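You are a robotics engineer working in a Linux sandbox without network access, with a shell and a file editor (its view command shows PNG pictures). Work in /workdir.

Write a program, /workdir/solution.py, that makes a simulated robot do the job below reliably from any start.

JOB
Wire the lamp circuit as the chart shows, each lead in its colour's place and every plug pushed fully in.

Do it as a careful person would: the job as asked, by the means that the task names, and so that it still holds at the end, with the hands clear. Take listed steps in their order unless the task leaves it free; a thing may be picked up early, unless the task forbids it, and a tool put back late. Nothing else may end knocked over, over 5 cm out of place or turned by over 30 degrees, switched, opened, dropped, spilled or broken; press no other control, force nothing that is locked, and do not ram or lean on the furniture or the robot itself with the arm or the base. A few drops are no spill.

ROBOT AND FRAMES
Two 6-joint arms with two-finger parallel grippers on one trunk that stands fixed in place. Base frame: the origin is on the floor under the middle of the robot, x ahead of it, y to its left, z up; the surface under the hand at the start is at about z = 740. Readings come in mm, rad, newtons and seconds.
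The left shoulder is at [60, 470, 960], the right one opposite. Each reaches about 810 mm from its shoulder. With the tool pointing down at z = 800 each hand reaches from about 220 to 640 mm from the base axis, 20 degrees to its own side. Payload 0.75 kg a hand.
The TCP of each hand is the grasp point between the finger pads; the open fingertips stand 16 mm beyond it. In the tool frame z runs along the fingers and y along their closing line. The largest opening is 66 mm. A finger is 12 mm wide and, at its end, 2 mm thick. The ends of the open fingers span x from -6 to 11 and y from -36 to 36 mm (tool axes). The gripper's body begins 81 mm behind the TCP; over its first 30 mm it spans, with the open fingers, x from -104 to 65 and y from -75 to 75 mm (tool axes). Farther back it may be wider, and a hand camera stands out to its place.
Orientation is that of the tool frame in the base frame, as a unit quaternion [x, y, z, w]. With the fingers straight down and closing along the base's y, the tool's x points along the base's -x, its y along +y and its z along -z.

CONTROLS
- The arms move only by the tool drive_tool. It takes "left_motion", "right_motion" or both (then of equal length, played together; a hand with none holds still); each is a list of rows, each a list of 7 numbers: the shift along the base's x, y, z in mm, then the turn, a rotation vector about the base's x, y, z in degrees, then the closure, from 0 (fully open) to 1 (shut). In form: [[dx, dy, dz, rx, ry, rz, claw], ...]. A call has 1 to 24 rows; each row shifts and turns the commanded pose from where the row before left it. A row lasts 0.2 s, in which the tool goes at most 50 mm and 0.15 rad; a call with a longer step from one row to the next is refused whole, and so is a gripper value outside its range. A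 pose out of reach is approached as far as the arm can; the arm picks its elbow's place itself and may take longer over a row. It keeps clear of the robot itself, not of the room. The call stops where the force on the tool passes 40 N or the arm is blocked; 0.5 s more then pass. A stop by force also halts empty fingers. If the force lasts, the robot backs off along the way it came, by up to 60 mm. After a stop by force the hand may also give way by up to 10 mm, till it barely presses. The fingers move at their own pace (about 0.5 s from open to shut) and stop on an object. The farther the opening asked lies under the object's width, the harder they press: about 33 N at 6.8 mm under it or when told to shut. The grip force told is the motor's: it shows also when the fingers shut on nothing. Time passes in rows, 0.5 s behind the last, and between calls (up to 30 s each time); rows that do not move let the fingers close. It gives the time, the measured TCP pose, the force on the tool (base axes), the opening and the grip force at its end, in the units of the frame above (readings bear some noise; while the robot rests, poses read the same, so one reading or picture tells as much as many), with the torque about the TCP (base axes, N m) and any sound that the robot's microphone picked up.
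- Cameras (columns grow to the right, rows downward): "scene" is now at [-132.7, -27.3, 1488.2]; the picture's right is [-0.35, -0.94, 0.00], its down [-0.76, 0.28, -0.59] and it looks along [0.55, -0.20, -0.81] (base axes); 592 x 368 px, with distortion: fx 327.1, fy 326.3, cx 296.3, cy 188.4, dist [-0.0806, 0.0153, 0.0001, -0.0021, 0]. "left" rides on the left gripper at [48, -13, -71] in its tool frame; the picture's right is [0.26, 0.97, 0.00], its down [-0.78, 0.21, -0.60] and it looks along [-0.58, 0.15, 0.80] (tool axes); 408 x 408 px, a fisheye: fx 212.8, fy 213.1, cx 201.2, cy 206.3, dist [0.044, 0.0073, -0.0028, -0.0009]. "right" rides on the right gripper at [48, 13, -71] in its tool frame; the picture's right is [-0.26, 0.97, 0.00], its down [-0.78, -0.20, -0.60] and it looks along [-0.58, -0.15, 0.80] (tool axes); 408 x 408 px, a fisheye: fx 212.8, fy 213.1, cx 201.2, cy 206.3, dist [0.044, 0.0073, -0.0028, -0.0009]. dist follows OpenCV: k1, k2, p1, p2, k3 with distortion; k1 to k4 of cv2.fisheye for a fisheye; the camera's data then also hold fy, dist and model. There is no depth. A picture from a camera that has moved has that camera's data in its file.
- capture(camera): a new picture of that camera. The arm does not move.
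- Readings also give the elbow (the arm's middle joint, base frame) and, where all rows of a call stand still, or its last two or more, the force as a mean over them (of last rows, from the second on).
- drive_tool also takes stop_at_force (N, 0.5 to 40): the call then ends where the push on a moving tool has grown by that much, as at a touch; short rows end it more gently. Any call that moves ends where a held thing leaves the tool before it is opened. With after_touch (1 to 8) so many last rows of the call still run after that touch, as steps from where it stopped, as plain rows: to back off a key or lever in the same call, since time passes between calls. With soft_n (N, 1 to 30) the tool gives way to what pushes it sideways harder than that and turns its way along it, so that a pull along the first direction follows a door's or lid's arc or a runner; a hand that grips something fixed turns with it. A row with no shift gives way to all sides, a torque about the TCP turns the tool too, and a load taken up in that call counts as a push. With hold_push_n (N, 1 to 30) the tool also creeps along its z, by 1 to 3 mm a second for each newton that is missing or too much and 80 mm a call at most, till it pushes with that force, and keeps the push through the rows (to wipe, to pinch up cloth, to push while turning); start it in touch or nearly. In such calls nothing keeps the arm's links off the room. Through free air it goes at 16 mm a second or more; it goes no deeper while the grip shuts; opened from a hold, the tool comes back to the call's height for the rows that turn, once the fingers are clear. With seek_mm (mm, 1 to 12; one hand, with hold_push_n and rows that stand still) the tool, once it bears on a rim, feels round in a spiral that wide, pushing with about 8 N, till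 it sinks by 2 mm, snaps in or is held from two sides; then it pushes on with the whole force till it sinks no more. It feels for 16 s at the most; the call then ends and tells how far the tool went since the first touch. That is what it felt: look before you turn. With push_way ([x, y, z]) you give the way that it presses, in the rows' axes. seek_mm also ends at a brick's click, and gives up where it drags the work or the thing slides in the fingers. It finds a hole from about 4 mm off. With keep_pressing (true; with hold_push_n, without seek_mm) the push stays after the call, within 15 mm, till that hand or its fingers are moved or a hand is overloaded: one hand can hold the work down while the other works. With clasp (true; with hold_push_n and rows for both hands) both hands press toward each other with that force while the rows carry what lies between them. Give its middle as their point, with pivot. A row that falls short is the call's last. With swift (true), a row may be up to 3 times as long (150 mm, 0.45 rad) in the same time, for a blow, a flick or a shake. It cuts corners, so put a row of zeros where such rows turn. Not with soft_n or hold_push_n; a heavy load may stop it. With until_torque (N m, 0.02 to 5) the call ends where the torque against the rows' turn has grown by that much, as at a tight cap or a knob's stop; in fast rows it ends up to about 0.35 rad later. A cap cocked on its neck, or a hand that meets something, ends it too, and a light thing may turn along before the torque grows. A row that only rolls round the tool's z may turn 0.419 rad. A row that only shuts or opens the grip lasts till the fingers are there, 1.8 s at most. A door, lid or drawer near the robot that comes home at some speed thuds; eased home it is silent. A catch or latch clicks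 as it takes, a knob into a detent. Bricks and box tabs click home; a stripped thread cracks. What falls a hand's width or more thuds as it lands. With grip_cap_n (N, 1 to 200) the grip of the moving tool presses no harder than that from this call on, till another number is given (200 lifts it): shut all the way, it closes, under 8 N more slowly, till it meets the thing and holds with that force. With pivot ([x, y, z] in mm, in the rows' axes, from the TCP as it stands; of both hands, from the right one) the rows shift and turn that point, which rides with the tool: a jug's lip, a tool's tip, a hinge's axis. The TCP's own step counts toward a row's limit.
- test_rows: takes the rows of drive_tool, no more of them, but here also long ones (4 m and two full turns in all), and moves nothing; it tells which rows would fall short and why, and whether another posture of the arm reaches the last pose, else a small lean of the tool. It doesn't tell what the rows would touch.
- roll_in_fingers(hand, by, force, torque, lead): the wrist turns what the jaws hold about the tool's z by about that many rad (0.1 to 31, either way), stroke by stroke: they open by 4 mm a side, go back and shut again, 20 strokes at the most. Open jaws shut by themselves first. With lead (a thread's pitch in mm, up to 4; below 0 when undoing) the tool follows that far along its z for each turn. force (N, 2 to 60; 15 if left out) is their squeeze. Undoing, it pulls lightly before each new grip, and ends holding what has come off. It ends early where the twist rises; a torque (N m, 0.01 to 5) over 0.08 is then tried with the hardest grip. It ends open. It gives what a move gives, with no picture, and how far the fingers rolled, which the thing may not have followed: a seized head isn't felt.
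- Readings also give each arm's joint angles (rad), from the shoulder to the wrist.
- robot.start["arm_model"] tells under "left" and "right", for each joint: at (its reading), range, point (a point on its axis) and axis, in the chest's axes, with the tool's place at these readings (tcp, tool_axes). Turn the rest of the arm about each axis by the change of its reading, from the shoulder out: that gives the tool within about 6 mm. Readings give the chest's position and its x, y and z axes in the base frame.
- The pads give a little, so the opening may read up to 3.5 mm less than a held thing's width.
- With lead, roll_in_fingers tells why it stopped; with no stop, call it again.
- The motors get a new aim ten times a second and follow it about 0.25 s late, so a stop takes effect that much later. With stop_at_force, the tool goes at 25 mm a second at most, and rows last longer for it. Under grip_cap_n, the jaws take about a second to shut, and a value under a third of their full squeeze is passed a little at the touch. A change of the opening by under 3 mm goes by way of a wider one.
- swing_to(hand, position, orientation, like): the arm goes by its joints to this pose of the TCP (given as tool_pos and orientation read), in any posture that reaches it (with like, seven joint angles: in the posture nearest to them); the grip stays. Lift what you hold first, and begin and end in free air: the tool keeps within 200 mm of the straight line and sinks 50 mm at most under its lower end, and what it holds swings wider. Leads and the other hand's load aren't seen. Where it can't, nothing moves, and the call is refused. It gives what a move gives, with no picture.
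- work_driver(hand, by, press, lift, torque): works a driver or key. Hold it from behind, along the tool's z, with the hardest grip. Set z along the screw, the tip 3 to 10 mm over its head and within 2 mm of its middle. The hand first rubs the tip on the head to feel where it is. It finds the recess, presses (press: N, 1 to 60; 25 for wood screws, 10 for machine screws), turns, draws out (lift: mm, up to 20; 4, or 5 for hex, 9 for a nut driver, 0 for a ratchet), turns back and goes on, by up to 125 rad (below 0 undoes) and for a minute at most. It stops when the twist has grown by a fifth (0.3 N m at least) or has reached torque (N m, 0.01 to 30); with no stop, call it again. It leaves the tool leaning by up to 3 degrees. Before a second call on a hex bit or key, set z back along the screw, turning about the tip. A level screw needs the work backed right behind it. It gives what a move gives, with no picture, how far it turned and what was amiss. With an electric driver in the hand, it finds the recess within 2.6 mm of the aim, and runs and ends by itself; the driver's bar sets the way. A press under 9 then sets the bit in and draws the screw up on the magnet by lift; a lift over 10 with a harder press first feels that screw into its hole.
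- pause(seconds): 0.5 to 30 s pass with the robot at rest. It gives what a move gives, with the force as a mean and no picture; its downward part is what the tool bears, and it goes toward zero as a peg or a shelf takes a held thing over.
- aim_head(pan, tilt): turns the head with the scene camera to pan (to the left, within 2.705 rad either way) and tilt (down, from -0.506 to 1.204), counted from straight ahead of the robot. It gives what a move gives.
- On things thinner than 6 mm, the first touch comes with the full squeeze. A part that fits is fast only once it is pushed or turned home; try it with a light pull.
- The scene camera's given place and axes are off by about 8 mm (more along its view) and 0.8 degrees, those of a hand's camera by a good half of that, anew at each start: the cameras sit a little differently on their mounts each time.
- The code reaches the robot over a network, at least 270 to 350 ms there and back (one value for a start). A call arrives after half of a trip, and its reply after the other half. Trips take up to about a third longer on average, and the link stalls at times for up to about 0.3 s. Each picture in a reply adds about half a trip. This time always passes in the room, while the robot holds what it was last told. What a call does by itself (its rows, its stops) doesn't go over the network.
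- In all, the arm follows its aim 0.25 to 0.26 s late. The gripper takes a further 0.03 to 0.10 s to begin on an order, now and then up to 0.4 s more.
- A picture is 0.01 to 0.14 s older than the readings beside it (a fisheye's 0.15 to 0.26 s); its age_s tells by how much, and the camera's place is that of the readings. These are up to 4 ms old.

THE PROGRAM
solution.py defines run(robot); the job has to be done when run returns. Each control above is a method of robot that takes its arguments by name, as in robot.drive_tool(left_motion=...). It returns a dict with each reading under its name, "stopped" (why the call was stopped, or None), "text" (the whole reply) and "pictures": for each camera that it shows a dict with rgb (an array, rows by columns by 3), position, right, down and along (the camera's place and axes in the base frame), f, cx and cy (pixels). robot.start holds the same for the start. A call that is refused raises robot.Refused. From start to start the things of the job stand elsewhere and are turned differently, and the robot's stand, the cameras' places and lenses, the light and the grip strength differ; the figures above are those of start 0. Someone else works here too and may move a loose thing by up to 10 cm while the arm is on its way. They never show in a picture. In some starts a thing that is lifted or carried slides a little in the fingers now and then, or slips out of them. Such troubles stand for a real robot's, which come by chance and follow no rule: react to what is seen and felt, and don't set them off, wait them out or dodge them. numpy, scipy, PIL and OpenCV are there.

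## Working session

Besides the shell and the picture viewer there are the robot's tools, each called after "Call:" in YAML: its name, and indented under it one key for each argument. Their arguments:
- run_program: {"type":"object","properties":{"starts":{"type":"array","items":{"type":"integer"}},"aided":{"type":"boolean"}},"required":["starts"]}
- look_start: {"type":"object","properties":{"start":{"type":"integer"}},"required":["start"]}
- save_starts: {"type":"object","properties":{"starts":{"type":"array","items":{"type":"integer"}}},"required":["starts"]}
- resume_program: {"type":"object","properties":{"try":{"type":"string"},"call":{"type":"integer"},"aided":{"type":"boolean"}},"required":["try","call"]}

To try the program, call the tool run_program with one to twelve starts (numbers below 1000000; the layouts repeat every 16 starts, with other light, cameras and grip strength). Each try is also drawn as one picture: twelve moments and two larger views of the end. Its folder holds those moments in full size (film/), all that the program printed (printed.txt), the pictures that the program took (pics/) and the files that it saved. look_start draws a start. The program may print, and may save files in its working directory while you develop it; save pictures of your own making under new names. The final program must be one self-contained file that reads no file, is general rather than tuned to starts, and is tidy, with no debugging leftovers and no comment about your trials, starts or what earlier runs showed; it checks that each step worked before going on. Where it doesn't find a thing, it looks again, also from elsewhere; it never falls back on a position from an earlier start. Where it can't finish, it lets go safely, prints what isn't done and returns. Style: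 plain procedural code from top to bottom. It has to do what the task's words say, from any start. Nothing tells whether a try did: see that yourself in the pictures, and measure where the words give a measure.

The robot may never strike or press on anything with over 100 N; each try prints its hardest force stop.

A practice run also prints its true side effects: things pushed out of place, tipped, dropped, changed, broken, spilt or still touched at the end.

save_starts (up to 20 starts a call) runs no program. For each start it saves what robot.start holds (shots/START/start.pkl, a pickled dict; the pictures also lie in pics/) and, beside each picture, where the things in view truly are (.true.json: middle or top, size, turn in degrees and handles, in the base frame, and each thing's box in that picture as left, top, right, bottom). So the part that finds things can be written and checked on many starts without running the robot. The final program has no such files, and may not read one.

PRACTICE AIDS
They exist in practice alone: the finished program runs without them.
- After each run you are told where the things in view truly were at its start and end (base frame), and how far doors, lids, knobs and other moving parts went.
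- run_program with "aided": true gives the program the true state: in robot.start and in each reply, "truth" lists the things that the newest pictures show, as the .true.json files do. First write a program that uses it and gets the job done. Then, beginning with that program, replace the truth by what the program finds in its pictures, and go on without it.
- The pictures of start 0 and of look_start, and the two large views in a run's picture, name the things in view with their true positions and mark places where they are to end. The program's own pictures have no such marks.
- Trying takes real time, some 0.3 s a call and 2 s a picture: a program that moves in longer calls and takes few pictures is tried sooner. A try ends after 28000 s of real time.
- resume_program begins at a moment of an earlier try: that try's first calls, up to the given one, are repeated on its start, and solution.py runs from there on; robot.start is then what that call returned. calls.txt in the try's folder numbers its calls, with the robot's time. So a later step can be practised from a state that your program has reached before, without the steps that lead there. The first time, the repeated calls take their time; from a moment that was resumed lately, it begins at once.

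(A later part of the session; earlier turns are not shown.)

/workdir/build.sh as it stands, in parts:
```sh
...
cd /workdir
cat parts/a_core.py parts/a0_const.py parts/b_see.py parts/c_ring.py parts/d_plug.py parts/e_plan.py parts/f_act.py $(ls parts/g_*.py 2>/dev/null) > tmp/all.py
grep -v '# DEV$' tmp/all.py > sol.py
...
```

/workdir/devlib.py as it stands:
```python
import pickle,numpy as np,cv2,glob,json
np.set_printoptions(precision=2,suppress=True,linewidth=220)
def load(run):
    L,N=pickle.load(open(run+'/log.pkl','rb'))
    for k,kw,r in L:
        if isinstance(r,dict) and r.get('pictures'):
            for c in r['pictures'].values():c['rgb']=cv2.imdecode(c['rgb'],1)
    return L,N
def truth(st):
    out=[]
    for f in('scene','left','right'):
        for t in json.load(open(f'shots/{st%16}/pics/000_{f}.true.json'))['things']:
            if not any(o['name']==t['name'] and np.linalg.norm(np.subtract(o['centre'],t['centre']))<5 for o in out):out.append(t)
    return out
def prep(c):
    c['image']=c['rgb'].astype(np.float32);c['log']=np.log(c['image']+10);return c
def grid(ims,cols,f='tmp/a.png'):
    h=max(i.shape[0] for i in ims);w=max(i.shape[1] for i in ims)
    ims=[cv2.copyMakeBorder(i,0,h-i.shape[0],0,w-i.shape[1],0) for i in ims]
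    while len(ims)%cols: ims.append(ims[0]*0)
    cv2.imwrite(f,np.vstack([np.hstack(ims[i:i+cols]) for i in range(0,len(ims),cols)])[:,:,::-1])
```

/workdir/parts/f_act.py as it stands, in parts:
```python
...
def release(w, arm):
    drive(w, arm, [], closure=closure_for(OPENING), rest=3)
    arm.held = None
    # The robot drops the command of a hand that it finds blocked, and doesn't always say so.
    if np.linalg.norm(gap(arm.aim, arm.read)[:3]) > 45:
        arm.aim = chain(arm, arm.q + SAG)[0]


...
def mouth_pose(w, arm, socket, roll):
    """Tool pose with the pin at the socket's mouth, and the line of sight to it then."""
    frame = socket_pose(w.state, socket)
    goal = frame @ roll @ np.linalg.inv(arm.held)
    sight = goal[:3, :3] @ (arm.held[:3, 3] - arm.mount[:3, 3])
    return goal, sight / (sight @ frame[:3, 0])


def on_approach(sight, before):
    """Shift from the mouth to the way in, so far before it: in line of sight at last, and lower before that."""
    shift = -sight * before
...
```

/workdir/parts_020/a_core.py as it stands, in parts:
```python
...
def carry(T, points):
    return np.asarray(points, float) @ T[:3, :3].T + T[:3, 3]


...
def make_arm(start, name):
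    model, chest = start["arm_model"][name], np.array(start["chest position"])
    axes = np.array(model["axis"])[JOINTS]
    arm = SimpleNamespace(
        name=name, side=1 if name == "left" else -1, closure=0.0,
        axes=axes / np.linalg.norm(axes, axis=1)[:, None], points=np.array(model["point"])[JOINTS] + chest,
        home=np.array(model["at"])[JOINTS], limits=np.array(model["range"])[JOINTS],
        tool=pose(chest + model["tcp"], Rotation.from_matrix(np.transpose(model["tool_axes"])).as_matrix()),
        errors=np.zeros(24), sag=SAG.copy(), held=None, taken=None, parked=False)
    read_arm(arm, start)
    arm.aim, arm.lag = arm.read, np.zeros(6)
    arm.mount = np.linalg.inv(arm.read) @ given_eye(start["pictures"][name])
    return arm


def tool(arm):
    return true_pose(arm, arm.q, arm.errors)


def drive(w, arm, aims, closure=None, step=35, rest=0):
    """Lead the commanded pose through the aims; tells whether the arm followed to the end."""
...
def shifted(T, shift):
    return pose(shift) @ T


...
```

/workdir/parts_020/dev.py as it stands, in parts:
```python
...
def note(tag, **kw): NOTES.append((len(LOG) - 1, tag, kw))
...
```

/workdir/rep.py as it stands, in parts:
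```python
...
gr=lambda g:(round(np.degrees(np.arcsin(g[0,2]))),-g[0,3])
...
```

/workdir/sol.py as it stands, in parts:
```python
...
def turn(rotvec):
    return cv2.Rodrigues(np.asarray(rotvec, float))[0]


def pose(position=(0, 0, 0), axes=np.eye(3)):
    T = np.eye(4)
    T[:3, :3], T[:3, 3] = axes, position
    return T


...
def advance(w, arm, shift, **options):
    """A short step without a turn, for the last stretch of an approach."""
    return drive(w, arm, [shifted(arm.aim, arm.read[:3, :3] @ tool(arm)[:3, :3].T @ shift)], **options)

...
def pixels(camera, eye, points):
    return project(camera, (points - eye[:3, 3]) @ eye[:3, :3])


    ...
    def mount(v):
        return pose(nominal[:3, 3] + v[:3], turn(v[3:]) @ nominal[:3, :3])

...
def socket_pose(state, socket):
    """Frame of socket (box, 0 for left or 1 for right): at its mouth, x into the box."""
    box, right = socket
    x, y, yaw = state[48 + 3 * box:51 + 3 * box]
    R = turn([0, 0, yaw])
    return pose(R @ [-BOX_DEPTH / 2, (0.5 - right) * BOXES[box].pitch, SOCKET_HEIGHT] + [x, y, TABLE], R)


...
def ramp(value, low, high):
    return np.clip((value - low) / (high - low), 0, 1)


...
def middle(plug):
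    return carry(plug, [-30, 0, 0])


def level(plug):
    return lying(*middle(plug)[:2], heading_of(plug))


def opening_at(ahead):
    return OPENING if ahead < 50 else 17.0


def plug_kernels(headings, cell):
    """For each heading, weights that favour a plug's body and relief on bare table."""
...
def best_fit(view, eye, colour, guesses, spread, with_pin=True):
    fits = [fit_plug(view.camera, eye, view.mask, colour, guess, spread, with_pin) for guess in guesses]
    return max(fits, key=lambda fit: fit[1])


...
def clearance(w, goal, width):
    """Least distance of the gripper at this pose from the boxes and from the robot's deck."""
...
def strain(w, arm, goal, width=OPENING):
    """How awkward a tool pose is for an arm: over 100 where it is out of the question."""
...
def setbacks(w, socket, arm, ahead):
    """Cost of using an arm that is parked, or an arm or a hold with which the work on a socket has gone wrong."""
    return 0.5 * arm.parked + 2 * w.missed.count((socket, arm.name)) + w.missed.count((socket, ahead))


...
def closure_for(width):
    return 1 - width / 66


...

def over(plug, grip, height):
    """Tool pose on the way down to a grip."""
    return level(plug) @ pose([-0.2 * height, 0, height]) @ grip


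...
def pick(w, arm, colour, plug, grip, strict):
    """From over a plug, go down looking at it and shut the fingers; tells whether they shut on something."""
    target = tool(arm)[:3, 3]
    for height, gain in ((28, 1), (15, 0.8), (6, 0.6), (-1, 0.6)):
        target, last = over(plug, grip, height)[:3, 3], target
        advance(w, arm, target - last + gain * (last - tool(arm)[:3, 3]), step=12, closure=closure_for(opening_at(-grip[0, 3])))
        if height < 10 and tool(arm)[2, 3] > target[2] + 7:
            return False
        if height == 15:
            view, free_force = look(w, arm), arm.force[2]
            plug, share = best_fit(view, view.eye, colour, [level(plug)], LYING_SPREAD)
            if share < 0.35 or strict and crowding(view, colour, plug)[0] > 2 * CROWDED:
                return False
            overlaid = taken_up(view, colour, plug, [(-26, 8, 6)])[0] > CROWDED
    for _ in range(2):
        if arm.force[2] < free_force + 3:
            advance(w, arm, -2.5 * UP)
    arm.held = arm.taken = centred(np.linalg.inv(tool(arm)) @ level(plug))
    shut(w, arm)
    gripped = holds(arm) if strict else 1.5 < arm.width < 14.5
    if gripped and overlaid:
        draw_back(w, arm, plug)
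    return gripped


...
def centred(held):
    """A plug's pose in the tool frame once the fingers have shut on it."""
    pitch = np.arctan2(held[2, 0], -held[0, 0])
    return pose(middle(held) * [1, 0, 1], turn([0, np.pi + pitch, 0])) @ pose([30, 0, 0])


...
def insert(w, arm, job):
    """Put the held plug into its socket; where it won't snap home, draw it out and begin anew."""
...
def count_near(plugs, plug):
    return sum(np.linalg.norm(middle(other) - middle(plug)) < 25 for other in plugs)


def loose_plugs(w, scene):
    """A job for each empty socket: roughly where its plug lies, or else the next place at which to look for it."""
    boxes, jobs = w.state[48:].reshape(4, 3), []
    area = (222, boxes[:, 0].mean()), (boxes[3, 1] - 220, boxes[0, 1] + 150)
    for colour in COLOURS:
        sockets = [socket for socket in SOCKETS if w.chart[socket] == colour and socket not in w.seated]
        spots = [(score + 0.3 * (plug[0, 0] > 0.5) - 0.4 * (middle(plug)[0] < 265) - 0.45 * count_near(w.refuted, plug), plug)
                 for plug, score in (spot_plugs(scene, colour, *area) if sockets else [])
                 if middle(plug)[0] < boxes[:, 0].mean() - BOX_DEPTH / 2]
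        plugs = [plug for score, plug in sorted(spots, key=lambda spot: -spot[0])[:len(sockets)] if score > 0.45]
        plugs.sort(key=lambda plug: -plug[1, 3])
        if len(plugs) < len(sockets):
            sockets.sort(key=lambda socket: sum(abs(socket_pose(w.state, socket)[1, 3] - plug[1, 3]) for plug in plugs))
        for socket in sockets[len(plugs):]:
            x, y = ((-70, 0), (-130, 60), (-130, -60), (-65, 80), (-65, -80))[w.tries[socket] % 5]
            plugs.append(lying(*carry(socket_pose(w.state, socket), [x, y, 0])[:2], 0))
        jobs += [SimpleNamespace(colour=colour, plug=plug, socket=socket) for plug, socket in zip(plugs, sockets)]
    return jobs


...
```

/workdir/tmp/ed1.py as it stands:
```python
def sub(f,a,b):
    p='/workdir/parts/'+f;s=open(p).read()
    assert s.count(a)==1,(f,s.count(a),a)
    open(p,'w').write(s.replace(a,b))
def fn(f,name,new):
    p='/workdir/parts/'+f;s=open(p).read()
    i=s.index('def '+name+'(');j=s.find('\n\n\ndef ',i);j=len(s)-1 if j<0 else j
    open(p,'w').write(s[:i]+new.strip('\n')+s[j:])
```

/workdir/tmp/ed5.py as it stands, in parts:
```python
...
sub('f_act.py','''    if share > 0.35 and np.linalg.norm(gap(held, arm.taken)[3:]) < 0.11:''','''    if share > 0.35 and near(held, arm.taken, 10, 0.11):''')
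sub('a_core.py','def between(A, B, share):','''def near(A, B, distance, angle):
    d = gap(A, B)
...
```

```bash
cd /workdir; cat > tmp/relax.py <<'E'
import sys; sys.path.insert(0,'/workdir')
from rep import *
import os, collections
D=collections.defaultdict(list)
for run in sorted(os.listdir('runs')):
    if run[:3] not in sys.argv[1:]: continue
    try:L,N=pickle.load(open('runs/'+run+'/log.pkl','rb'))
    except Exception: continue
    cur=None
    for i,t,k in N:
        if t=='plan':col,s=k['colour'],k['socket'];out=[]
        if t=='way':g=gr(k['grip']);arm=k['arm']
        if t=='run' and k['before']<0: last=None
        if t=='push':last=(i,k['depth'],k['felt'])
        if t=='poke' and last:
            j=last[0]
            d=last[1]+L[i][2][arm+'_tool_pos'][0]-L[j][2][arm+'_tool_pos'][0]
            snap='snap' in L[j][2]['text']
            if not k['went_in']:D[col,s,'miss'].append(round(d,1));out.append('miss %.1f (%.1f)'%(d,last[1]))
            elif snap:D[col,s,'snap'].append(round(d-16.5,1));out.append('snap %.1f'%(d-16.5))
        if t=='result' and len(out)>1:print(run,col,s,g[0],out)
for k,v in sorted(D.items()):print(k,len(v),np.percentile(v,[10,50,90]).round(1))
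E
python3 tmp/relax.py 017 019 020 025
```

```text
017_start103 red (1, 0) 20 ['miss 3.8 (4.2)', 'snap 3.9']
017_start111 black (1, 1) 20 ['miss 2.4 (2.9)', 'snap 1.8']
017_start111 yellow (2, 0) 25 ['miss 1.9 (2.2)', 'snap 4.5']
017_start96 yellow (2, 0) 20 ['miss 3.9 (4.2)', 'miss 5.9 (6.2)']
017_start97 blue (2, 1) 20 ['miss 2.1 (2.1)', 'miss 1.2 (1.2)']
017_start97 black (1, 1) 25 ['miss 2.0 (2.4)', 'snap 1.8']
017_start97 yellow (2, 0) 20 ['miss 4.8 (5.3)', 'snap 6.1']
019_start112 blue (2, 1) 25 ['miss 4.5 (4.9)', 'snap 4.8']
019_start113 red (1, 0) 20 ['miss 3.3 (3.3)', 'miss 3.2 (3.3)', 'snap 2.5']
019_start113 black (1, 1) 25 ['miss 2.2 (2.5)', 'snap 1.4']
019_start117 black (1, 1) 20 ['miss 2.2 (2.3)', 'snap 1.2']
019_start118 red (1, 0) 20 ['miss 3.6 (3.6)', 'snap 2.9']
019_start118 black (1, 1) 30 ['miss 2.2 (2.7)', 'snap 3.5']
019_start121 red (1, 0) 20 ['miss 4.1 (4.2)', 'snap 2.7']
019_start124 blue (2, 1) 20 ['miss 4.6 (5.1)', 'snap 5.3']
019_start124 yellow (0, 0) 10 ['miss 5.9 (6.0)', 'miss 5.2 (5.4)', 'snap 6.6']
019_start126 red (1, 0) 20 ['miss 3.7 (3.7)', 'snap 3.0']
020_start129 black (1, 1) 25 ['miss 2.4 (2.6)', 'miss 2.0 (2.1)', 'snap 1.6']
020_start129 yellow (2, 0) 20 ['miss 3.5 (3.8)', 'snap 4.0']
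020_start132 yellow (2, 0) 20 ['miss 3.1 (3.4)', 'miss 4.9 (5.0)', 'snap 5.1']
020_start134 yellow (0, 0) 15 ['miss 4.1 (4.8)', 'miss 4.5 (4.8)']
020_start134 black (1, 1) 30 ['miss 1.9 (2.1)', 'miss 3.3 (3.3)', 'miss 2.6 (2.8)', 'miss 2.8 (3.0)', 'snap 2.8']
020_start137 red (1, 0) 20 ['miss 4.7 (4.8)', 'snap 3.3']
020_start141 black (1, 1) 25 ['miss 3.0 (3.0)', 'snap 2.1']
020_start143 red (1, 0) 20 ['miss 2.2 (2.5)', 'snap 2.2']
020_start143 black (3, 1) 30 ['miss 10.8 (10.8)', 'miss 4.6 (4.2)']
025_start145 black (1, 1) 25 ['miss 3.2 (3.4)', 'snap 2.0']
025_start149 yellow (0, 0) 10 ['miss 6.8 (6.6)', 'miss 6.0 (6.5)', 'miss 5.9 (5.9)', 'miss 6.7 (6.9)', 'miss 7.4 (7.6)']
025_start150 black (1, 1) 30 ['miss 4.8 (4.9)', 'snap 1.4']
025_start152 yellow (0, 0) 10 ['miss 4.4 (4.6)', 'miss 6.1 (5.2)', 'miss 6.3 (6.1)', 'miss 5.8 (6.0)', 'miss 5.3 (5.4)']
025_start154 red (1, 0) 20 ['miss 3.8 (3.7)', 'snap 2.5']
025_start158 black (1, 1) 20 ['miss 4.5 (4.6)', 'snap 3.1']
025_start159 yellow (0, 0) 15 ['miss 5.7 (6.0)', 'snap 6.9']
025_start159 black (1, 1) 20 ['miss 4.6 (4.5)', 'miss 5.2 (5.3)', 'snap 3.0']
('black', (1, 1), 'miss') 17 [2.  2.6 4.7]
('black', (1, 1), 'snap') 43 [1.4 2.1 3.1]
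('black', (3, 1), 'miss') 2 [ 5.2  7.7 10.2]
('black', (3, 1), 'snap') 44 [2.4 4.  6.6]
('blue', (2, 1), 'miss') 4 [1.5 3.3 4.6]
('blue', (2, 1), 'snap') 46 [ 3.8  5.2 10. ]
('blue', (3, 0), 'snap') 45 [3.4 4.6 5.9]
('red', (0, 1), 'snap') 46 [2.9 4.6 9. ]
('red', (1, 0), 'miss') 9 [3.  3.7 4.2]
('red', (1, 0), 'snap') 46 [2.2 2.8 3.8]
('yellow', (0, 0), 'miss') 17 [4.3 5.8 6.7]
('yellow', (0, 0), 'snap') 41 [ 4.6  6.3 12.9]
('yellow', (2, 0), 'miss') 8 [1.9 3.7 5.2]
('yellow', (2, 0), 'snap') 41 [3.8 4.5 7.7]
```

```bash
cd /workdir; cat > tmp/shutf.py <<'E'
import sys; sys.path.insert(0,'/workdir')
from rep import *
import os, collections
R=[]
for run in sorted(os.listdir('runs')):
    if run[:3] not in sys.argv[1:]: continue
    try:L,N=pickle.load(open('runs/'+run+'/log.pkl','rb'))
    except Exception: continue
    for i,t,k in N:
        if t=='way':g=gr(k['grip']);arm=k['arm'];dn=[]
        if t=='down':dn.append((i,k['e'],k['f']))
        if t=='shut':
            j=dn[-1][0]
            R.append((dn[-1][2][2],L[j+1][2][arm+'_wrist_force'][2],dn[1][2][2],dn[-1][1][2],L[j][2][arm+'_tool_pos'][0],L[j][2][arm+'_joint angles'][3],g[0],bool(L[j+1][2]['stopped']),run,j,dn[-1][2][0]))
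R.sort(key=lambda r:-r[0])
print(len(R),np.percentile([r[0] for r in R],[5,25,50,75,95,99]),np.percentile([r[1] for r in R],[5,25,50,75,95,99]))
for r in R[:25]:print(np.round(r[:7],1),*r[7:10],round(r[10],1))
print([r for r in R[25:] if r[7]])
E
python3 tmp/shutf.py 017 019 020 025
```

```text
Traceback (most recent call last):
  File "/workdir/tmp/shutf.py", line 14, in <module>
    R.append((dn[-1][2][2],L[j+1][2][arm+'_wrist_force'][2],dn[1][2][2],dn[-1][1][2],L[j][2][arm+'_tool_pos'][0],L[j][2][arm+'_joint angles'][3],g[0],bool(L[j+1][2]['stopped']),run,j,dn[-1][2][0]))
                           ~~~~~~~~~^^^^^^^^^^^^^^^^^^^^
KeyError: 'left_wrist_force'
```

```bash
cd /workdir; sed -i "s/            j=dn\[-1\]\[0\]/            j=dn[-1][0]\n            if arm+'_wrist_force' not in L[j+1][2]: continue/" tmp/shutf.py; python3 tmp/shutf.py 017 019 020 025
```

```text
320 [ 5.7   6.8   8.05 11.1  16.71 19.4 ] [ 3.5   5.17  6.7   9.   14.   17.42]
[ 23.7   0.4   2.2   2.  315.3   2.7  20. ] True 025_start153 163 -16.3
[ 23.1  14.6   3.4   7.  373.8   2.   32. ] False 019_start127 200 -14.4
[ 19.6  11.    3.6   6.2 324.4   2.6  30. ] False 019_start127 331 -8.2
[ 19.4   8.9   2.5   1.5 315.8   2.6  30. ] False 020_start143 241 -12.1
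[ 19.4   8.3   4.9   2.2 315.5   2.7  30. ] False 020_start143 299 -11.0
[ 19.3  20.6   2.9   0.6 347.6   2.3  10. ] False 025_start155 43 -12.2
[ 19.1  -0.2   3.7   1.2 324.8   2.5  10. ] True 025_start153 41 -11.1
[ 18.6  19.1   2.8   0.5 344.    2.4  10. ] False 019_start123 169 -11.2
[ 17.8  11.9   1.6   2.1 342.2   2.1  20. ] False 020_start131 174 -12.2
[ 17.8  17.5   3.3   1.5 276.2   2.5  10. ] False 020_start135 128 -10.1
[ 17.7  12.6   3.2   1.1 392.4   2.1  15. ] False 025_start149 41 -14.2
[ 17.1  12.4   2.7   0.3 323.9   2.4  10. ] False 019_start121 41 -11.0
[ 17.1  10.6   2.7   1.3 295.9   2.5  15. ] False 019_start126 218 -7.9
[ 17.1  14.4   3.1   0.4 348.8   2.2  15. ] False 025_start144 178 -9.5
[ 17.   15.7   2.8   1.5 314.5   2.4  20. ] False 020_start128 138 -10.3
[ 16.9   9.1   3.1   0.8 277.5   2.5  10. ] False 025_start151 144 -9.8
[ 16.7  13.9   1.6   7.  339.4   1.8  20. ] False 019_start127 444 -6.3
[ 16.7  19.3   3.3   0.8 345.4   2.4  10. ] False 025_start155 189 -10.5
[ 16.4  12.2   5.7   7.  324.4   2.7  30. ] False 019_start127 234 -7.1
[ 16.4  15.5   2.1   6.6 312.6   1.6  20. ] False 019_start127 371 -7.1
[ 16.2  14.    2.2   6.7 365.6   1.6  20. ] False 019_start127 461 -8.0
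[ 15.9  14.8   2.4   0.6 350.4   2.1  10. ] False 020_start128 41 -10.8
[ 15.8  11.6   1.7   1.5 338.6   2.3  10. ] False 020_start141 208 -11.3
[ 15.7  16.    1.9   0.8 351.3   2.4  20. ] False 025_start159 138 -9.9
[ 15.3   8.9   3.2   0.9 357.2   2.   10. ] False 020_start141 43 -9.5
[(np.float64(14.0), 1.6, np.float64(3.6), np.float64(0.5122922332279813), 349.1, 2.053, 15, True, '019_start127', 138, np.float64(-9.3))]
```

```bash
cd /workdir; cp -r parts parts_025; cp solution.py sol_025_dev.py; cat tmp/ed1.py; grep -n "def tip" -A3 parts/f_act.py; grep -n "def insert" -A24 parts/f_act.py; grep -n "tip(arm)" parts/*.py; awk 'length>120 {print FILENAME": "FNR": "length}' sol.py
```

```text
def sub(f,a,b):
    p='/workdir/parts/'+f;s=open(p).read()
    assert s.count(a)==1,(f,s.count(a),a)
    open(p,'w').write(s.replace(a,b))
def fn(f,name,new):
    p='/workdir/parts/'+f;s=open(p).read()
    i=s.index('def '+name+'(');j=s.find('\n\n\ndef ',i);j=len(s)-1 if j<0 else j
    open(p,'w').write(s[:i]+new.strip('\n')+s[j:])
235:def tip(arm):
236-    return (tool(arm) @ arm.held)[:3, 3]
237-
238-
442:def insert(w, arm, job):
443-    """Put the held plug into its socket; where it won't snap home, draw it out and begin anew."""
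444-    socket, misses, w.sighted = job.socket, [], set()
445-    for widest in (12, 6, 2, 10, 6, 0, 16, 4):
446-        way, aside = stage(w, arm, job, widest), likeliest_aside(misses)
447-        arrived = None if way is None else run_up(w, arm, job, *way, aside)
448-        if arrived is None:
449-            return
450-        friction = max(-arm.force[0], 4)
451-        went_in = np.linalg.norm(arrived - aside) < 2.5 and push_home(w, arm, socket, 20)
452-        note('poke', at=arrived, went_in=went_in)  # DEV
453-        if not went_in:
454-            misses.append(arrived)
455-            drive(w, arm, [shifted(arm.aim, -socket_pose(w.state, socket)[:3, 0] * 30)])
456-        elif not secure(w, arm, socket, way[0]) or socket in w.home or w.drawn.count(socket) > 1:
457-            return
458-        elif not draw_out(w, arm, socket, friction):
459-            secure(w, arm, socket, way[0])
460-            return
461-
462-
463-def count_near(plugs, plug):
464-    return sum(np.linalg.norm(middle(other) - middle(plug)) < 25 for other in plugs)
465-
466-
parts/f_act.py:235:def tip(arm):
parts/f_act.py:308:    target = tip(arm)
parts/f_act.py:312:        advance(w, arm, target - last + gain * (last - tip(arm)), step=10)
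parts/f_act.py:313:        note('run', before=before, e=tip(arm) - target, f=arm.force, rot=gap(tool(arm), mouth_pose(w, arm, job.socket, roll)[0])[3:])  # DEV
parts/f_act.py:323:    off = tip(arm) - frame[:3, 3]
parts/f_act.py:339:    depth = (tip(arm) - frame[:3, 3]) @ axis
parts/f_act.py:347:        gained = (tip(arm) - frame[:3, 3]) @ axis - depth
sol.py: 550: 122
sol.py: 661: 121
sol.py: 810: 125
sol.py: 836: 132
sol.py: 847: 121
sol.py: 916: 125
sol.py: 924: 128
sol.py: 989: 132
sol.py: 1012: 128
sol.py: 1150: 128
sol.py: 1161: 122
sol.py: 1176: 128
sol.py: 1204: 123
sol.py: 1227: 126
sol.py: 1304: 126
```

```bash
cd /workdir/tmp; cat > e90.py <<'E'
from ed1 import *
fn('f_act.py','tip','''
def tip(arm):
    """Where the held pin's tip is: as seen, but so much nearer to the camera as it has been felt to be."""
    sight = arm.held[:3, 3] - arm.mount[:3, 3]
    return carry(tool(arm), arm.held[:3, 3] - arm.nearer * sight / (sight @ arm.held[:3, 0]))
''')
sub('a_core.py','held=None, taken=None, parked=False','held=None, taken=None, nearer=0.0, parked=False')
sub('f_act.py','    arm.held = None\n','    arm.held, arm.nearer = None, 0.0\n')
sub('f_act.py','''            misses.append(arrived)
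            drive(w, arm, [shifted(arm.aim, -socket_pose(w.state, socket)[:3, 0] * 30)])
''','''            frame = socket_pose(w.state, socket)
            # A pin that meets the box late has left the line of sight too soon, and so has come in too high.
            late = np.clip((tip(arm) - frame[:3, 3]) @ frame[:3, 0] - 3, 0, 4 - arm.nearer)
            note('late', late=late)  # DEV
            misses.append(arrived + [0, 0.6 * late])
            arm.nearer += late
            drive(w, arm, [shifted(arm.aim, -frame[:3, 0] * 30)])
''')
E
python3 e90.py; cd ..; grep -n "for _ in range(2):" -A8 parts/f_act.py | head -30; head -20 parts/a_core.py; head -5 parts/a0_const.py; for f in b_see c_ring d_plug e_plan f_act; do echo $f; grep -m2 "^def " parts/$f.py;  grep "^def " parts/$f.py | tail -1; done
```

```text
174:    for _ in range(2):
175-        if arm.force[2] < free_force + 3:
176-            advance(w, arm, -2.5 * UP)
177-            note('down', e=level(plug)[:3, :3].T @ (tool(arm)[:3, 3] - target), rot=np.zeros(3), f=arm.force)  # DEV
178-    arm.held = arm.taken = centred(np.linalg.inv(tool(arm)) @ level(plug))
179-    shut(w, arm)
180-    note('shut', width=arm.width, held=arm.held, overlaid=overlaid)  # DEV
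181-    gripped = holds(arm) if strict else 1.5 < arm.width < 14.5
182-    if gripped and overlaid:
--
400:    for _ in range(2):
401-        across = (np.linalg.inv(tool(arm)) @ goal)[1, 3]
402-        if abs(across) > 1:
403-            advance(w, arm, tool(arm)[:3, 1] * across)
404-    note('regrip', off=gap(tool(arm), goal))  # DEV
405-    arm.held = arm.taken = centred(np.linalg.inv(tool(arm)) @ plug)
406-    shut(w, arm)
407-    return arm.width > 9 and push_home(w, arm, socket, 23)
408-
from types import SimpleNamespace

import cv2
import numpy as np
from numpy.lib.stride_tricks import sliding_window_view
from scipy.ndimage import gaussian_filter1d
from scipy.optimize import least_squares
from scipy.signal import find_peaks
from scipy.spatial.transform import Rotation

JOINTS = [0, 1, 3, 4, 5, 6]
FRICTION_BAND = np.array([3.0, 11.0, 6.0, 1.5, 1.5, 3.0]) / 1000
SAG = np.array([0.0, 10.0, -22.0, 0.0, 8.0, 0.0]) / 1000
ARM_SPREAD = np.r_[0.025, 0.025, 0.03, 0.04, 0.05, 0.04, [0.02] * 6, [3.0] * 3, [0.01] * 3, [1.0] * 3, [0.007] * 3]
STIFFNESS = np.array([80, 250, 250, 60, 175, 22]) * 1000.0
MOST_LEAD = 0.11
WORK_POSTURE = np.array([0.8, 0.4, 1.7, -0.2, 0.8, 1.0])


def turn(rotvec):

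TABLE = 740.0
BARE_WOOD = np.mgrid[280:420:5, -200:200:5, TABLE:TABLE + 1][..., 0].transpose(1, 2, 0)
SOCKET_HEIGHT = 42.0
RED, BLACK, YELLOW, BLUE = (125, 25, 15), (22, 19, 15), (150, 110, 12), (30, 55, 105)
b_see
def project(camera, points):
def pixels(camera, eye, points):
def free_view(camera, mount, width):
c_ring
def socket_pose(state, socket):
def start_estimate(w, middles):
def sight_seated(w, socket, plug):
d_plug
def ramp(value, low, high):
def likeness(tint, colour):
def crowding(view, colour, plug):
e_plan
def box_pose(w, box):
def box_corners(box, margin):
def plan(w, scene, job, plug, crowd, aside):
f_act
def closure_for(width):
def raised(T, z):
def run(robot):
```

```bash
cd /workdir/tmp; cat > e91.py <<'E'
from ed1 import *
sub('f_act.py','''    arm.held = arm.taken = centred(np.linalg.inv(tool(arm)) @ level(plug))
''','''    if arm.force[2] > free_force + 10:
        advance(w, arm, 2 * UP)
        note('down', e=level(plug)[:3, :3].T @ (tool(arm)[:3, 3] - target), rot=np.zeros(3), f=arm.force)  # DEV
    arm.held = arm.taken = centred(np.linalg.inv(tool(arm)) @ level(plug))
''')
s=open('../parts/a_core.py').read()
open('../parts/a_core.py','w').write('\n\n# Geometry, and the arms\n\n'+s[s.index('def turn('):])
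open('../parts/a0_const.py','w').write('''"""Wires the lamp circuit as its chart shows.

The head reads the chart and finds the boxes and the plugs roughly. Each hand calibrates its camera on its own fingers
and its arm on the sockets' rings. Then plug after plug is taken from the table, led to its socket along the hand
camera's line of sight, and pushed in till it is heard to snap home. Lengths are in mm, and poses are 4 x 4 matrices.
"""
from types import SimpleNamespace

import cv2
import numpy as np
from numpy.lib.stride_tricks import sliding_window_view
from scipy.ndimage import gaussian_filter1d
from scipy.optimize import least_squares
from scipy.signal import find_peaks
from scipy.spatial.transform import Rotation

# The robot: the joints that move, how they trail their command, and how far they may be from what they read.
JOINTS = [0, 1, 3, 4, 5, 6]
FRICTION_BAND = np.array([3.0, 11.0, 6.0, 1.5, 1.5, 3.0]) / 1000
SAG = np.array([0.0, 10.0, -22.0, 0.0, 8.0, 0.0]) / 1000
STIFFNESS = np.array([80, 250, 250, 60, 175, 22]) * 1000.0
MOST_LEAD = 0.11
JOINT_DROOP = [0, -0.012, 0.02, 0, -0.03, 0]
ARM_SPREAD = np.r_[0.025, 0.025, 0.03, 0.04, 0.05, 0.04, [0.02] * 6, [3.0] * 3, [0.01] * 3, [1.0] * 3, [0.007] * 3]
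WORK_POSTURE = np.array([0.8, 0.4, 1.7, -0.2, 0.8, 1.0])
DECK = (185, 840)

# The table and the boxes. A lid's colour is given as log ratios to the wood's.
UP = np.array([0.0, 0.0, 1.0])
TABLE = 740.0
BARE_WOOD = np.mgrid[280:420:5, -200:200:5, TABLE:TABLE + 1][..., 0].transpose(1, 2, 0)
RED, BLACK, YELLOW, BLUE = (125, 25, 15), (22, 19, 15), (150, 110, 12), (30, 55, 105)
BOXES = [
    SimpleNamespace(name="switch", width=104, height=80, pitch=44, rings=(YELLOW, YELLOW), face=(130, 118, 90),
                    lid=(0.09, 0.26, 0.49)),
    SimpleNamespace(name="supply", width=130, height=110, pitch=48, rings=(RED, BLACK), face=(30, 42, 58),
                    lid=(-0.95, -0.5, 0.15)),
    SimpleNamespace(name="ammeter", width=130, height=125, pitch=48, rings=(RED, BLACK), face=(62, 57, 52),
                    lid=(-0.14, 0.08, 0.44)),
    SimpleNamespace(name="lamp", width=104, height=80, pitch=44, rings=(BLUE, BLUE), face=(34, 58, 32),
                    lid=(-0.72, -0.13, -0.09))]
BOX_DEPTH = 120.0
SOCKETS = [(box, right) for box in range(4) for right in (0, 1)]
SOCKET_HEIGHT = 42.0
RING_RADII = [2.2, 3.0, 7.7, 8.2]

COLOURS = ("red", "blue", "yellow", "black")
# How much of the red, green and blue light each of the chart's inks takes from the paper.
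INKS = {"red": (0.45, 0.9, 1), "blue": (1, 0.85, 0.55), "yellow": (0.3, 0.45, 1), "black": (0.87, 0.9, 1)}
# Mixes of the colour channels that set a plug's parts off from the wood, and by how many pixels the parts then swell.
AGAINST_WOOD = {"red": (-0.7, 0.7, 0), "blue": (0.5, 0, -0.5), "yellow": (0, 0, 1.5), "pin": (1, 0, -1)}
HALO = {"red": 0.2, "blue": 0.3, "yellow": 1.1, "black": 0.35, "pin": -0.1}

# Pin, body, relief and cable as sections: place behind the tip, half width, radius of the corners.
PLUG = [[(0, 1.35, 1.35), (5.5, 1.8, 1.8), (16.5, 1.8, 1.8)],
        [(16.5, 5.1, 2.3), (17.1, 5.7, 2.9), (45.8, 5.7, 2.9), (46.4, 5.1, 2.3)],
        [(46.4, 4.9, 4.9), (59.3, 2.6, 2.6)], [(59.3, 2, 2), (66, 2, 2)]]
PIN = 16.5
PIN_DROOP = np.array([0, 0.6])
# How far a plug may be shifted and turned from where it is expected.
LYING_SPREAD = np.array([4, 3, 1.5, 0.02, 0.03, 0.15])
HELD_SPREAD = np.array([2.5, 0.4, 2.0, 0.02, 0.06, 0.015])
SEATED_SPREAD = np.array([4, 3, 1.0, 0.1, 0.02, 0.1])

# The fingers' opening over a plug, and the share of their landing place that other leads may take up.
OPENING = 25.0
CROWDED = 0.012
# Ways to hold a plug: the hand's tilt, and how far the pin's tip stands ahead of the TCP.
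GRIPS = [(20, 36), (15, 38), (25, 35), (10, 42), (30, 35), (20, 40)]
# Where to hold a plug that is only to be moved aside: body, its front, relief, cable.
HANDLES = [36, 26, 54, 66]
# The hand's tilt for that, and its turn against the plug.
STANCES = [(20, 0), (5, 0), (32, 0), (-10, 0), (45, 0), (-25, 0), (0, 30), (0, -30)]
''')
for f,t in (('b_see.py','The cameras, the boxes and the chart'),('c_ring.py',"Sockets, and the estimate of the arms' errors and the boxes' places"),('d_plug.py','Seeing plugs'),('e_plan.py','Planning'),('f_act.py','Moving and looking')):
    s=open('../parts/'+f).read();open('../parts/'+f,'w').write('\n\n# '+t+'\n\n'+s.lstrip('\n'))
sub('f_act.py','def over(plug','# Taking a plug and laying it down\n\ndef over(plug')
sub('f_act.py','def tip(arm','# Plugging in\n\ndef tip(arm')
sub('f_act.py','def count_near(','# The job\n\ndef count_near(')
E
python3 e91.py; cd ..; sed -i 's#cat parts/a_core.py parts/a0_const.py#cat parts/a0_const.py parts/a_core.py#' build.sh; ./build.sh; awk 'length>120 {print FNR": "$0}' sol.py; grep -n -B3 -A2 "^# [A-Z].*[a-z]$" sol.py | head -80
```

```text
572:     return ramp(light, -0.45, -0.8) * ramp(warm, 0.35, 0.15) * ramp(warm + yellow, -1.05, -0.8) * ramp(yellow, 0.45, 0.25)
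683:     scores = sliding_window_view(np.pad(like, 22), (45, 45))[spots].reshape(-1, 45 * 45) @ plug_kernels(headings, cell).T
834:     """Places near a plug and towards its socket where it would lie clear of other leads, now and later, with their costs."""
860:         grips = [(cost + setbacks(w, job.socket, arm, ahead) + strain(w, arm, plug @ grip), arm, grip) for cost, arm, grip in grips]
871:     """Arm and grip for a plug, with a place for it where it can't go straight to its socket; None if there is no way."""
942:     costs = [rank + strain(w, arm, goal, width) + 1000 * (clearance(w, goal, width) < 25) for rank, goal in enumerate(goals)]
950:     """A picture of the table from the head, the boxes' middles in it and what the chart shows; None if they aren't made out."""
1015:     for socket, distance, heading, tilt in ((red, 160, 25, 15), (outer, 220, -20, 10), (outer, 160, 10, 28), (across, 200, 20, 30)):
1040:         advance(w, arm, target - last + gain * (last - tool(arm)[:3, 3]), step=12, closure=closure_for(opening_at(-grip[0, 3])))
1184:     for before, gain, across in ((50, 1, 1), (35, 1, 1), (24, 1, 0.55), (14, 0.8, 0.1), (8, 0.6, 0), (3, 0.5, 0), (-2, 0.4, 0)):
1195:             if np.linalg.norm(np.subtract(*pixels(view.camera, arm.mount, np.array([held[:3, 3], arm.held[:3, 3]])))) > 3:
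1210:     """Push the lined-up plug along its axis, letting the socket guide it, till it snaps home; tells whether the pin went in."""
1238:     """Pull the held plug out of its socket again; gives up where more than the arm's friction holds it back to the end."""
1261:     fit, share = best_fit(view, view.eye, w.chart[socket], [plug @ pose([x, 0, 0]) for x in (-4, 0, 3)], SEATED_SPREAD, False)
1344:         spots = [(score + 0.3 * (plug[0, 0] > 0.5) - 0.4 * (middle(plug)[0] < 265) - 0.45 * count_near(w.refuted, plug), plug)
73-STANCES = [(20, 0), (5, 0), (32, 0), (-10, 0), (45, 0), (-25, 0), (0, 30), (0, -30)]
74-
75-
76:# Geometry, and the arms
77-
78-def turn(rotvec):
--
232-    return drive(w, arm, [shifted(arm.aim, arm.read[:3, :3] @ tool(arm)[:3, :3].T @ shift)], **options)
233-
234-
235:# The cameras, the boxes and the chart
236-
237-def project(camera, points):
--
422-    return cv2.erode(mask, np.ones((5, 5), np.uint8), borderValue=0).astype(np.float32)
423-
424-
425:# Sockets, and the estimate of the arms' errors and the boxes' places
426-
427-def socket_pose(state, socket):
--
554-    w.spread -= gain @ slopes @ w.spread
555-
556-
557:# Seeing plugs
558-
559-def ramp(value, low, high):
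--
730-    return taken_up(view, colour, plug, [(-7 - ahead, 13 - ahead, opening_at(ahead) / 2 + 4) for ahead in HANDLES])
731-
732-
733:# Planning
734-
735-def box_pose(w, box):
--
876-    return plan_move(w, scene, job, plug, crowd)
877-
878-
879:# Moving and looking
880-
881-def closure_for(width):
--
1018-    return True
1019-
1020-
1021:# Taking a plug and laying it down
1022-
1023-def over(plug, grip, height):
--
1106-                advance(w, arm, goal[:3, 3] + UP * height - tool(arm)[:3, 3], step=10)
1107-
1108-
1109:# Plugging in
1110-
1111-def tip(arm):
--
1329-            return
1330-
1331-
1332:# The job
1333-
1334-def count_near(plugs, plug):
```

```bash
cd /workdir/tmp; cat > e92.py <<'E'
from ed1 import *
sub('d_plug.py','''    return ramp(light, -0.45, -0.8) * ramp(warm, 0.35, 0.15) * ramp(warm + yellow, -1.05, -0.8) * ramp(yellow, 0.45, 0.25)
''','''    colourless = ramp(warm, 0.35, 0.15) * ramp(warm + yellow, -1.05, -0.8) * ramp(yellow, 0.45, 0.25)
    return ramp(light, -0.45, -0.8) * colourless
''')
sub('d_plug.py','''    scores = sliding_window_view(np.pad(like, 22), (45, 45))[spots].reshape(-1, 45 * 45) @ plug_kernels(headings, cell).T
''','''    windows = sliding_window_view(np.pad(like, 22), (45, 45))[spots].reshape(-1, 45 * 45)
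    scores = windows @ plug_kernels(headings, cell).T
''')
sub('e_plan.py','"""Places near a plug and towards its socket where it would lie clear of other leads, now and later, with their costs."""','"""Costs and places, near a plug and its socket, where it would lie clear of other leads now and later."""')
sub('e_plan.py','''        grips = [(cost + setbacks(w, job.socket, arm, ahead) + strain(w, arm, plug @ grip), arm, grip) for cost, arm, grip in grips]
''','''        grips = [(cost + setbacks(w, job.socket, arm, ahead) + strain(w, arm, plug @ grip), arm, grip)
                 for cost, arm, grip in grips]
''')
sub('e_plan.py','''"""Arm and grip for a plug, with a place for it where it can't go straight to its socket; None if there is no way."""''','''"""Arm and grip for a plug, and a place for it if it can't go straight to its socket; None if there is no way."""''')
sub('f_act.py','''    costs = [rank + strain(w, arm, goal, width) + 1000 * (clearance(w, goal, width) < 25) for rank, goal in enumerate(goals)]
''','''    costs = [rank + strain(w, arm, goal, width) + 1000 * (clearance(w, goal, width) < 25)
             for rank, goal in enumerate(goals)]
''')
sub('f_act.py','''"""A picture of the table from the head, the boxes' middles in it and what the chart shows; None if they aren't made out."""''','''"""The head's picture of the table, the boxes' middles and what the chart shows; None if they aren't made out."""''')
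sub('f_act.py','''    for socket, distance, heading, tilt in ((red, 160, 25, 15), (outer, 220, -20, 10), (outer, 160, 10, 28), (across, 200, 20, 30)):
''','''    looks = (red, 160, 25, 15), (outer, 220, -20, 10), (outer, 160, 10, 28), (across, 200, 20, 30)
    for socket, distance, heading, tilt in looks:
''')
sub('f_act.py','''    target = tool(arm)[:3, 3]
    for height, gain''','''    target, closure = tool(arm)[:3, 3], closure_for(opening_at(-grip[0, 3]))
    for height, gain''')
sub('f_act.py','step=12, closure=closure_for(opening_at(-grip[0, 3])))','step=12, closure=closure)')
sub('f_act.py','''    for before, gain, across in ((50, 1, 1), (35, 1, 1), (24, 1, 0.55), (14, 0.8, 0.1), (8, 0.6, 0), (3, 0.5, 0), (-2, 0.4, 0)):
''','''    for before, gain, across in RUN_UP:
''')
sub('a0_const.py','''(0, 30), (0, -30)]
''','''(0, 30), (0, -30)]
# Stops on the way to a socket: distance before it, share of the last miss that is made up, share of the side step.
RUN_UP = [(50, 1, 1), (35, 1, 1), (24, 1, 0.55), (14, 0.8, 0.1), (8, 0.6, 0), (3, 0.5, 0), (-2, 0.4, 0)]
''')
sub('f_act.py','''            if np.linalg.norm(np.subtract(*pixels(view.camera, arm.mount, np.array([held[:3, 3], arm.held[:3, 3]])))) > 3:
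''','''            now, earlier = pixels(view.camera, arm.mount, np.array([held[:3, 3], arm.held[:3, 3]]))
            if np.linalg.norm(now - earlier) > 3:
''')
sub('f_act.py','"""Push the lined-up plug along its axis, letting the socket guide it, till it snaps home; tells whether the pin went in."""','"""Push the lined-up plug, letting the socket guide it, till it snaps home; tells whether the pin went in."""')
sub('f_act.py','''"""Pull the held plug out of its socket again; gives up where more than the arm's friction holds it back to the end."""''','''"""Pull the held plug out of its socket again; it is out once only the arm's friction holds the hand back."""''')
sub('f_act.py','''    fit, share = best_fit(view, view.eye, w.chart[socket], [plug @ pose([x, 0, 0]) for x in (-4, 0, 3)], SEATED_SPREAD, False)
''','''    guesses = [plug @ pose([x, 0, 0]) for x in (-4, 0, 3)]
    fit, share = best_fit(view, view.eye, w.chart[socket], guesses, SEATED_SPREAD, False)
''')
sub('f_act.py','''        spots = [(score + 0.3 * (plug[0, 0] > 0.5) - 0.4 * (middle(plug)[0] < 265) - 0.45 * count_near(w.refuted, plug), plug)
''','''        spots = [(score + plausibility(w, plug), plug)
''')
sub('f_act.py','''def loose_plugs(''','''def plausibility(w, plug):
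    """Favours a sighting that points to the boxes, is clear of the robot's deck and hasn't proved false before."""
    return 0.3 * (plug[0, 0] > 0.5) - 0.4 * (middle(plug)[0] < 265) - 0.45 * count_near(w.refuted, plug)


def loose_plugs(''')
E
python3 e92.py; cd ..; ./build.sh; awk 'length>120 {print FNR": "$0}' sol.py
cat > tmp/unused.py <<'E'
import ast,sys,collections,builtins
src=open('/workdir/sol.py').read();t=ast.parse(src)
names=collections.Counter(n.id for n in ast.walk(t) if isinstance(n,ast.Name) and isinstance(n.ctx,ast.Load))
top=set()
for n in t.body:
    if isinstance(n,ast.FunctionDef):top.add(n.name)
    elif isinstance(n,ast.Assign):top|={x.id for tg in n.targets for x in ast.walk(tg) if isinstance(x,ast.Name)}
    elif isinstance(n,(ast.Import,ast.ImportFrom)):top|={(a.asname or a.name) for a in n.names}
print('unused top',[x for x in top if not names[x]])
for f in t.body:
    if isinstance(f,ast.FunctionDef):
        st={n.id for n in ast.walk(f) if isinstance(n,ast.Name) and isinstance(n.ctx,ast.Store)}|{n.arg for n in ast.walk(f) if isinstance(n,ast.arg)}|{n.name for n in ast.walk(f) if isinstance(n,(ast.FunctionDef,ast.ExceptHandler)) and n is not f}
        ld={n.id for n in ast.walk(f) if isinstance(n,ast.Name) and isinstance(n.ctx,ast.Load)}
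        if st-ld-{'_'}:print(f.name,'unused',st-ld-{'_'})
        u=ld-st-top-set(dir(builtins))
        if u:print(f.name,'undefined',u)
        if st&top:print(f.name,'shadows',st&top)
at=collections.Counter(n.attr for n in ast.walk(t) if isinstance(n,ast.Attribute) and isinstance(n.ctx,ast.Load))
print('attrs unread',{k.arg for n in ast.walk(t) if isinstance(n,ast.Call) and getattr(n.func,'id','')=='SimpleNamespace' for k in n.keywords if not at[k.arg]}|{n.attr for n in ast.walk(t) if isinstance(n,ast.Attribute) and isinstance(n.ctx,ast.Store) and not at[n.attr]})
E
python3 tmp/unused.py; diff <(grep -v '# DEV$' tmp/all.py) sol.py; grep -n "def work_on" -A28 tmp/all.py
```

```text
unused top ['run']
attrs unread set()
1423:def work_on(w, scene, job, aside):
1424-    """Take a plug to its socket, or aside if that is asked for or needed first."""
1425-    note('plan', colour=job.colour, socket=job.socket, plug=job.plug, aside=aside)  # DEV
1426-    way = close_in(w, scene, job, aside)
1427-    if way is None:
1428-        note('result', result='no way')  # DEV
1429-        return
1430-    plug, arm, grip, place = way
1431-    note('way', arm=arm.name, grip=grip, place=place)  # DEV
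1432-    went_well = pick(w, arm, job.colour, plug, grip, place is None)
1433-    result = 'no grip' if not went_well else 'moved'  # DEV
1434-    if went_well and place is None:
1435-        insert(w, arm, job)
1436-        went_well = job.socket in w.home
1437-        result = 'in' if went_well else 'missed' if job.socket not in w.seated else 'short'  # DEV
1438-        if job.socket not in w.seated:
1439-            put_down(w, arm, level(plug))
1440-    elif went_well:
1441-        put_down(w, arm, place)
1442-    if not went_well:
1443-        w.missed += [(job.socket, arm.name), (job.socket, -grip[0, 3])]
1444-    let_go(w, arm)
1445-    note('result', result=result)  # DEV
1446-
1447-
1448-def next_plug(w, scene):
1449-    """Plug in the plug whose cable will be least in the others' way, or first move aside one that it would cover."""
1450-    jobs = scene.jobs = loose_plugs(w, scene)
1451-    hindered = np.array([[hindrance(w, job.socket, other.colour, other.plug) for other in jobs] for job in jobs])
```

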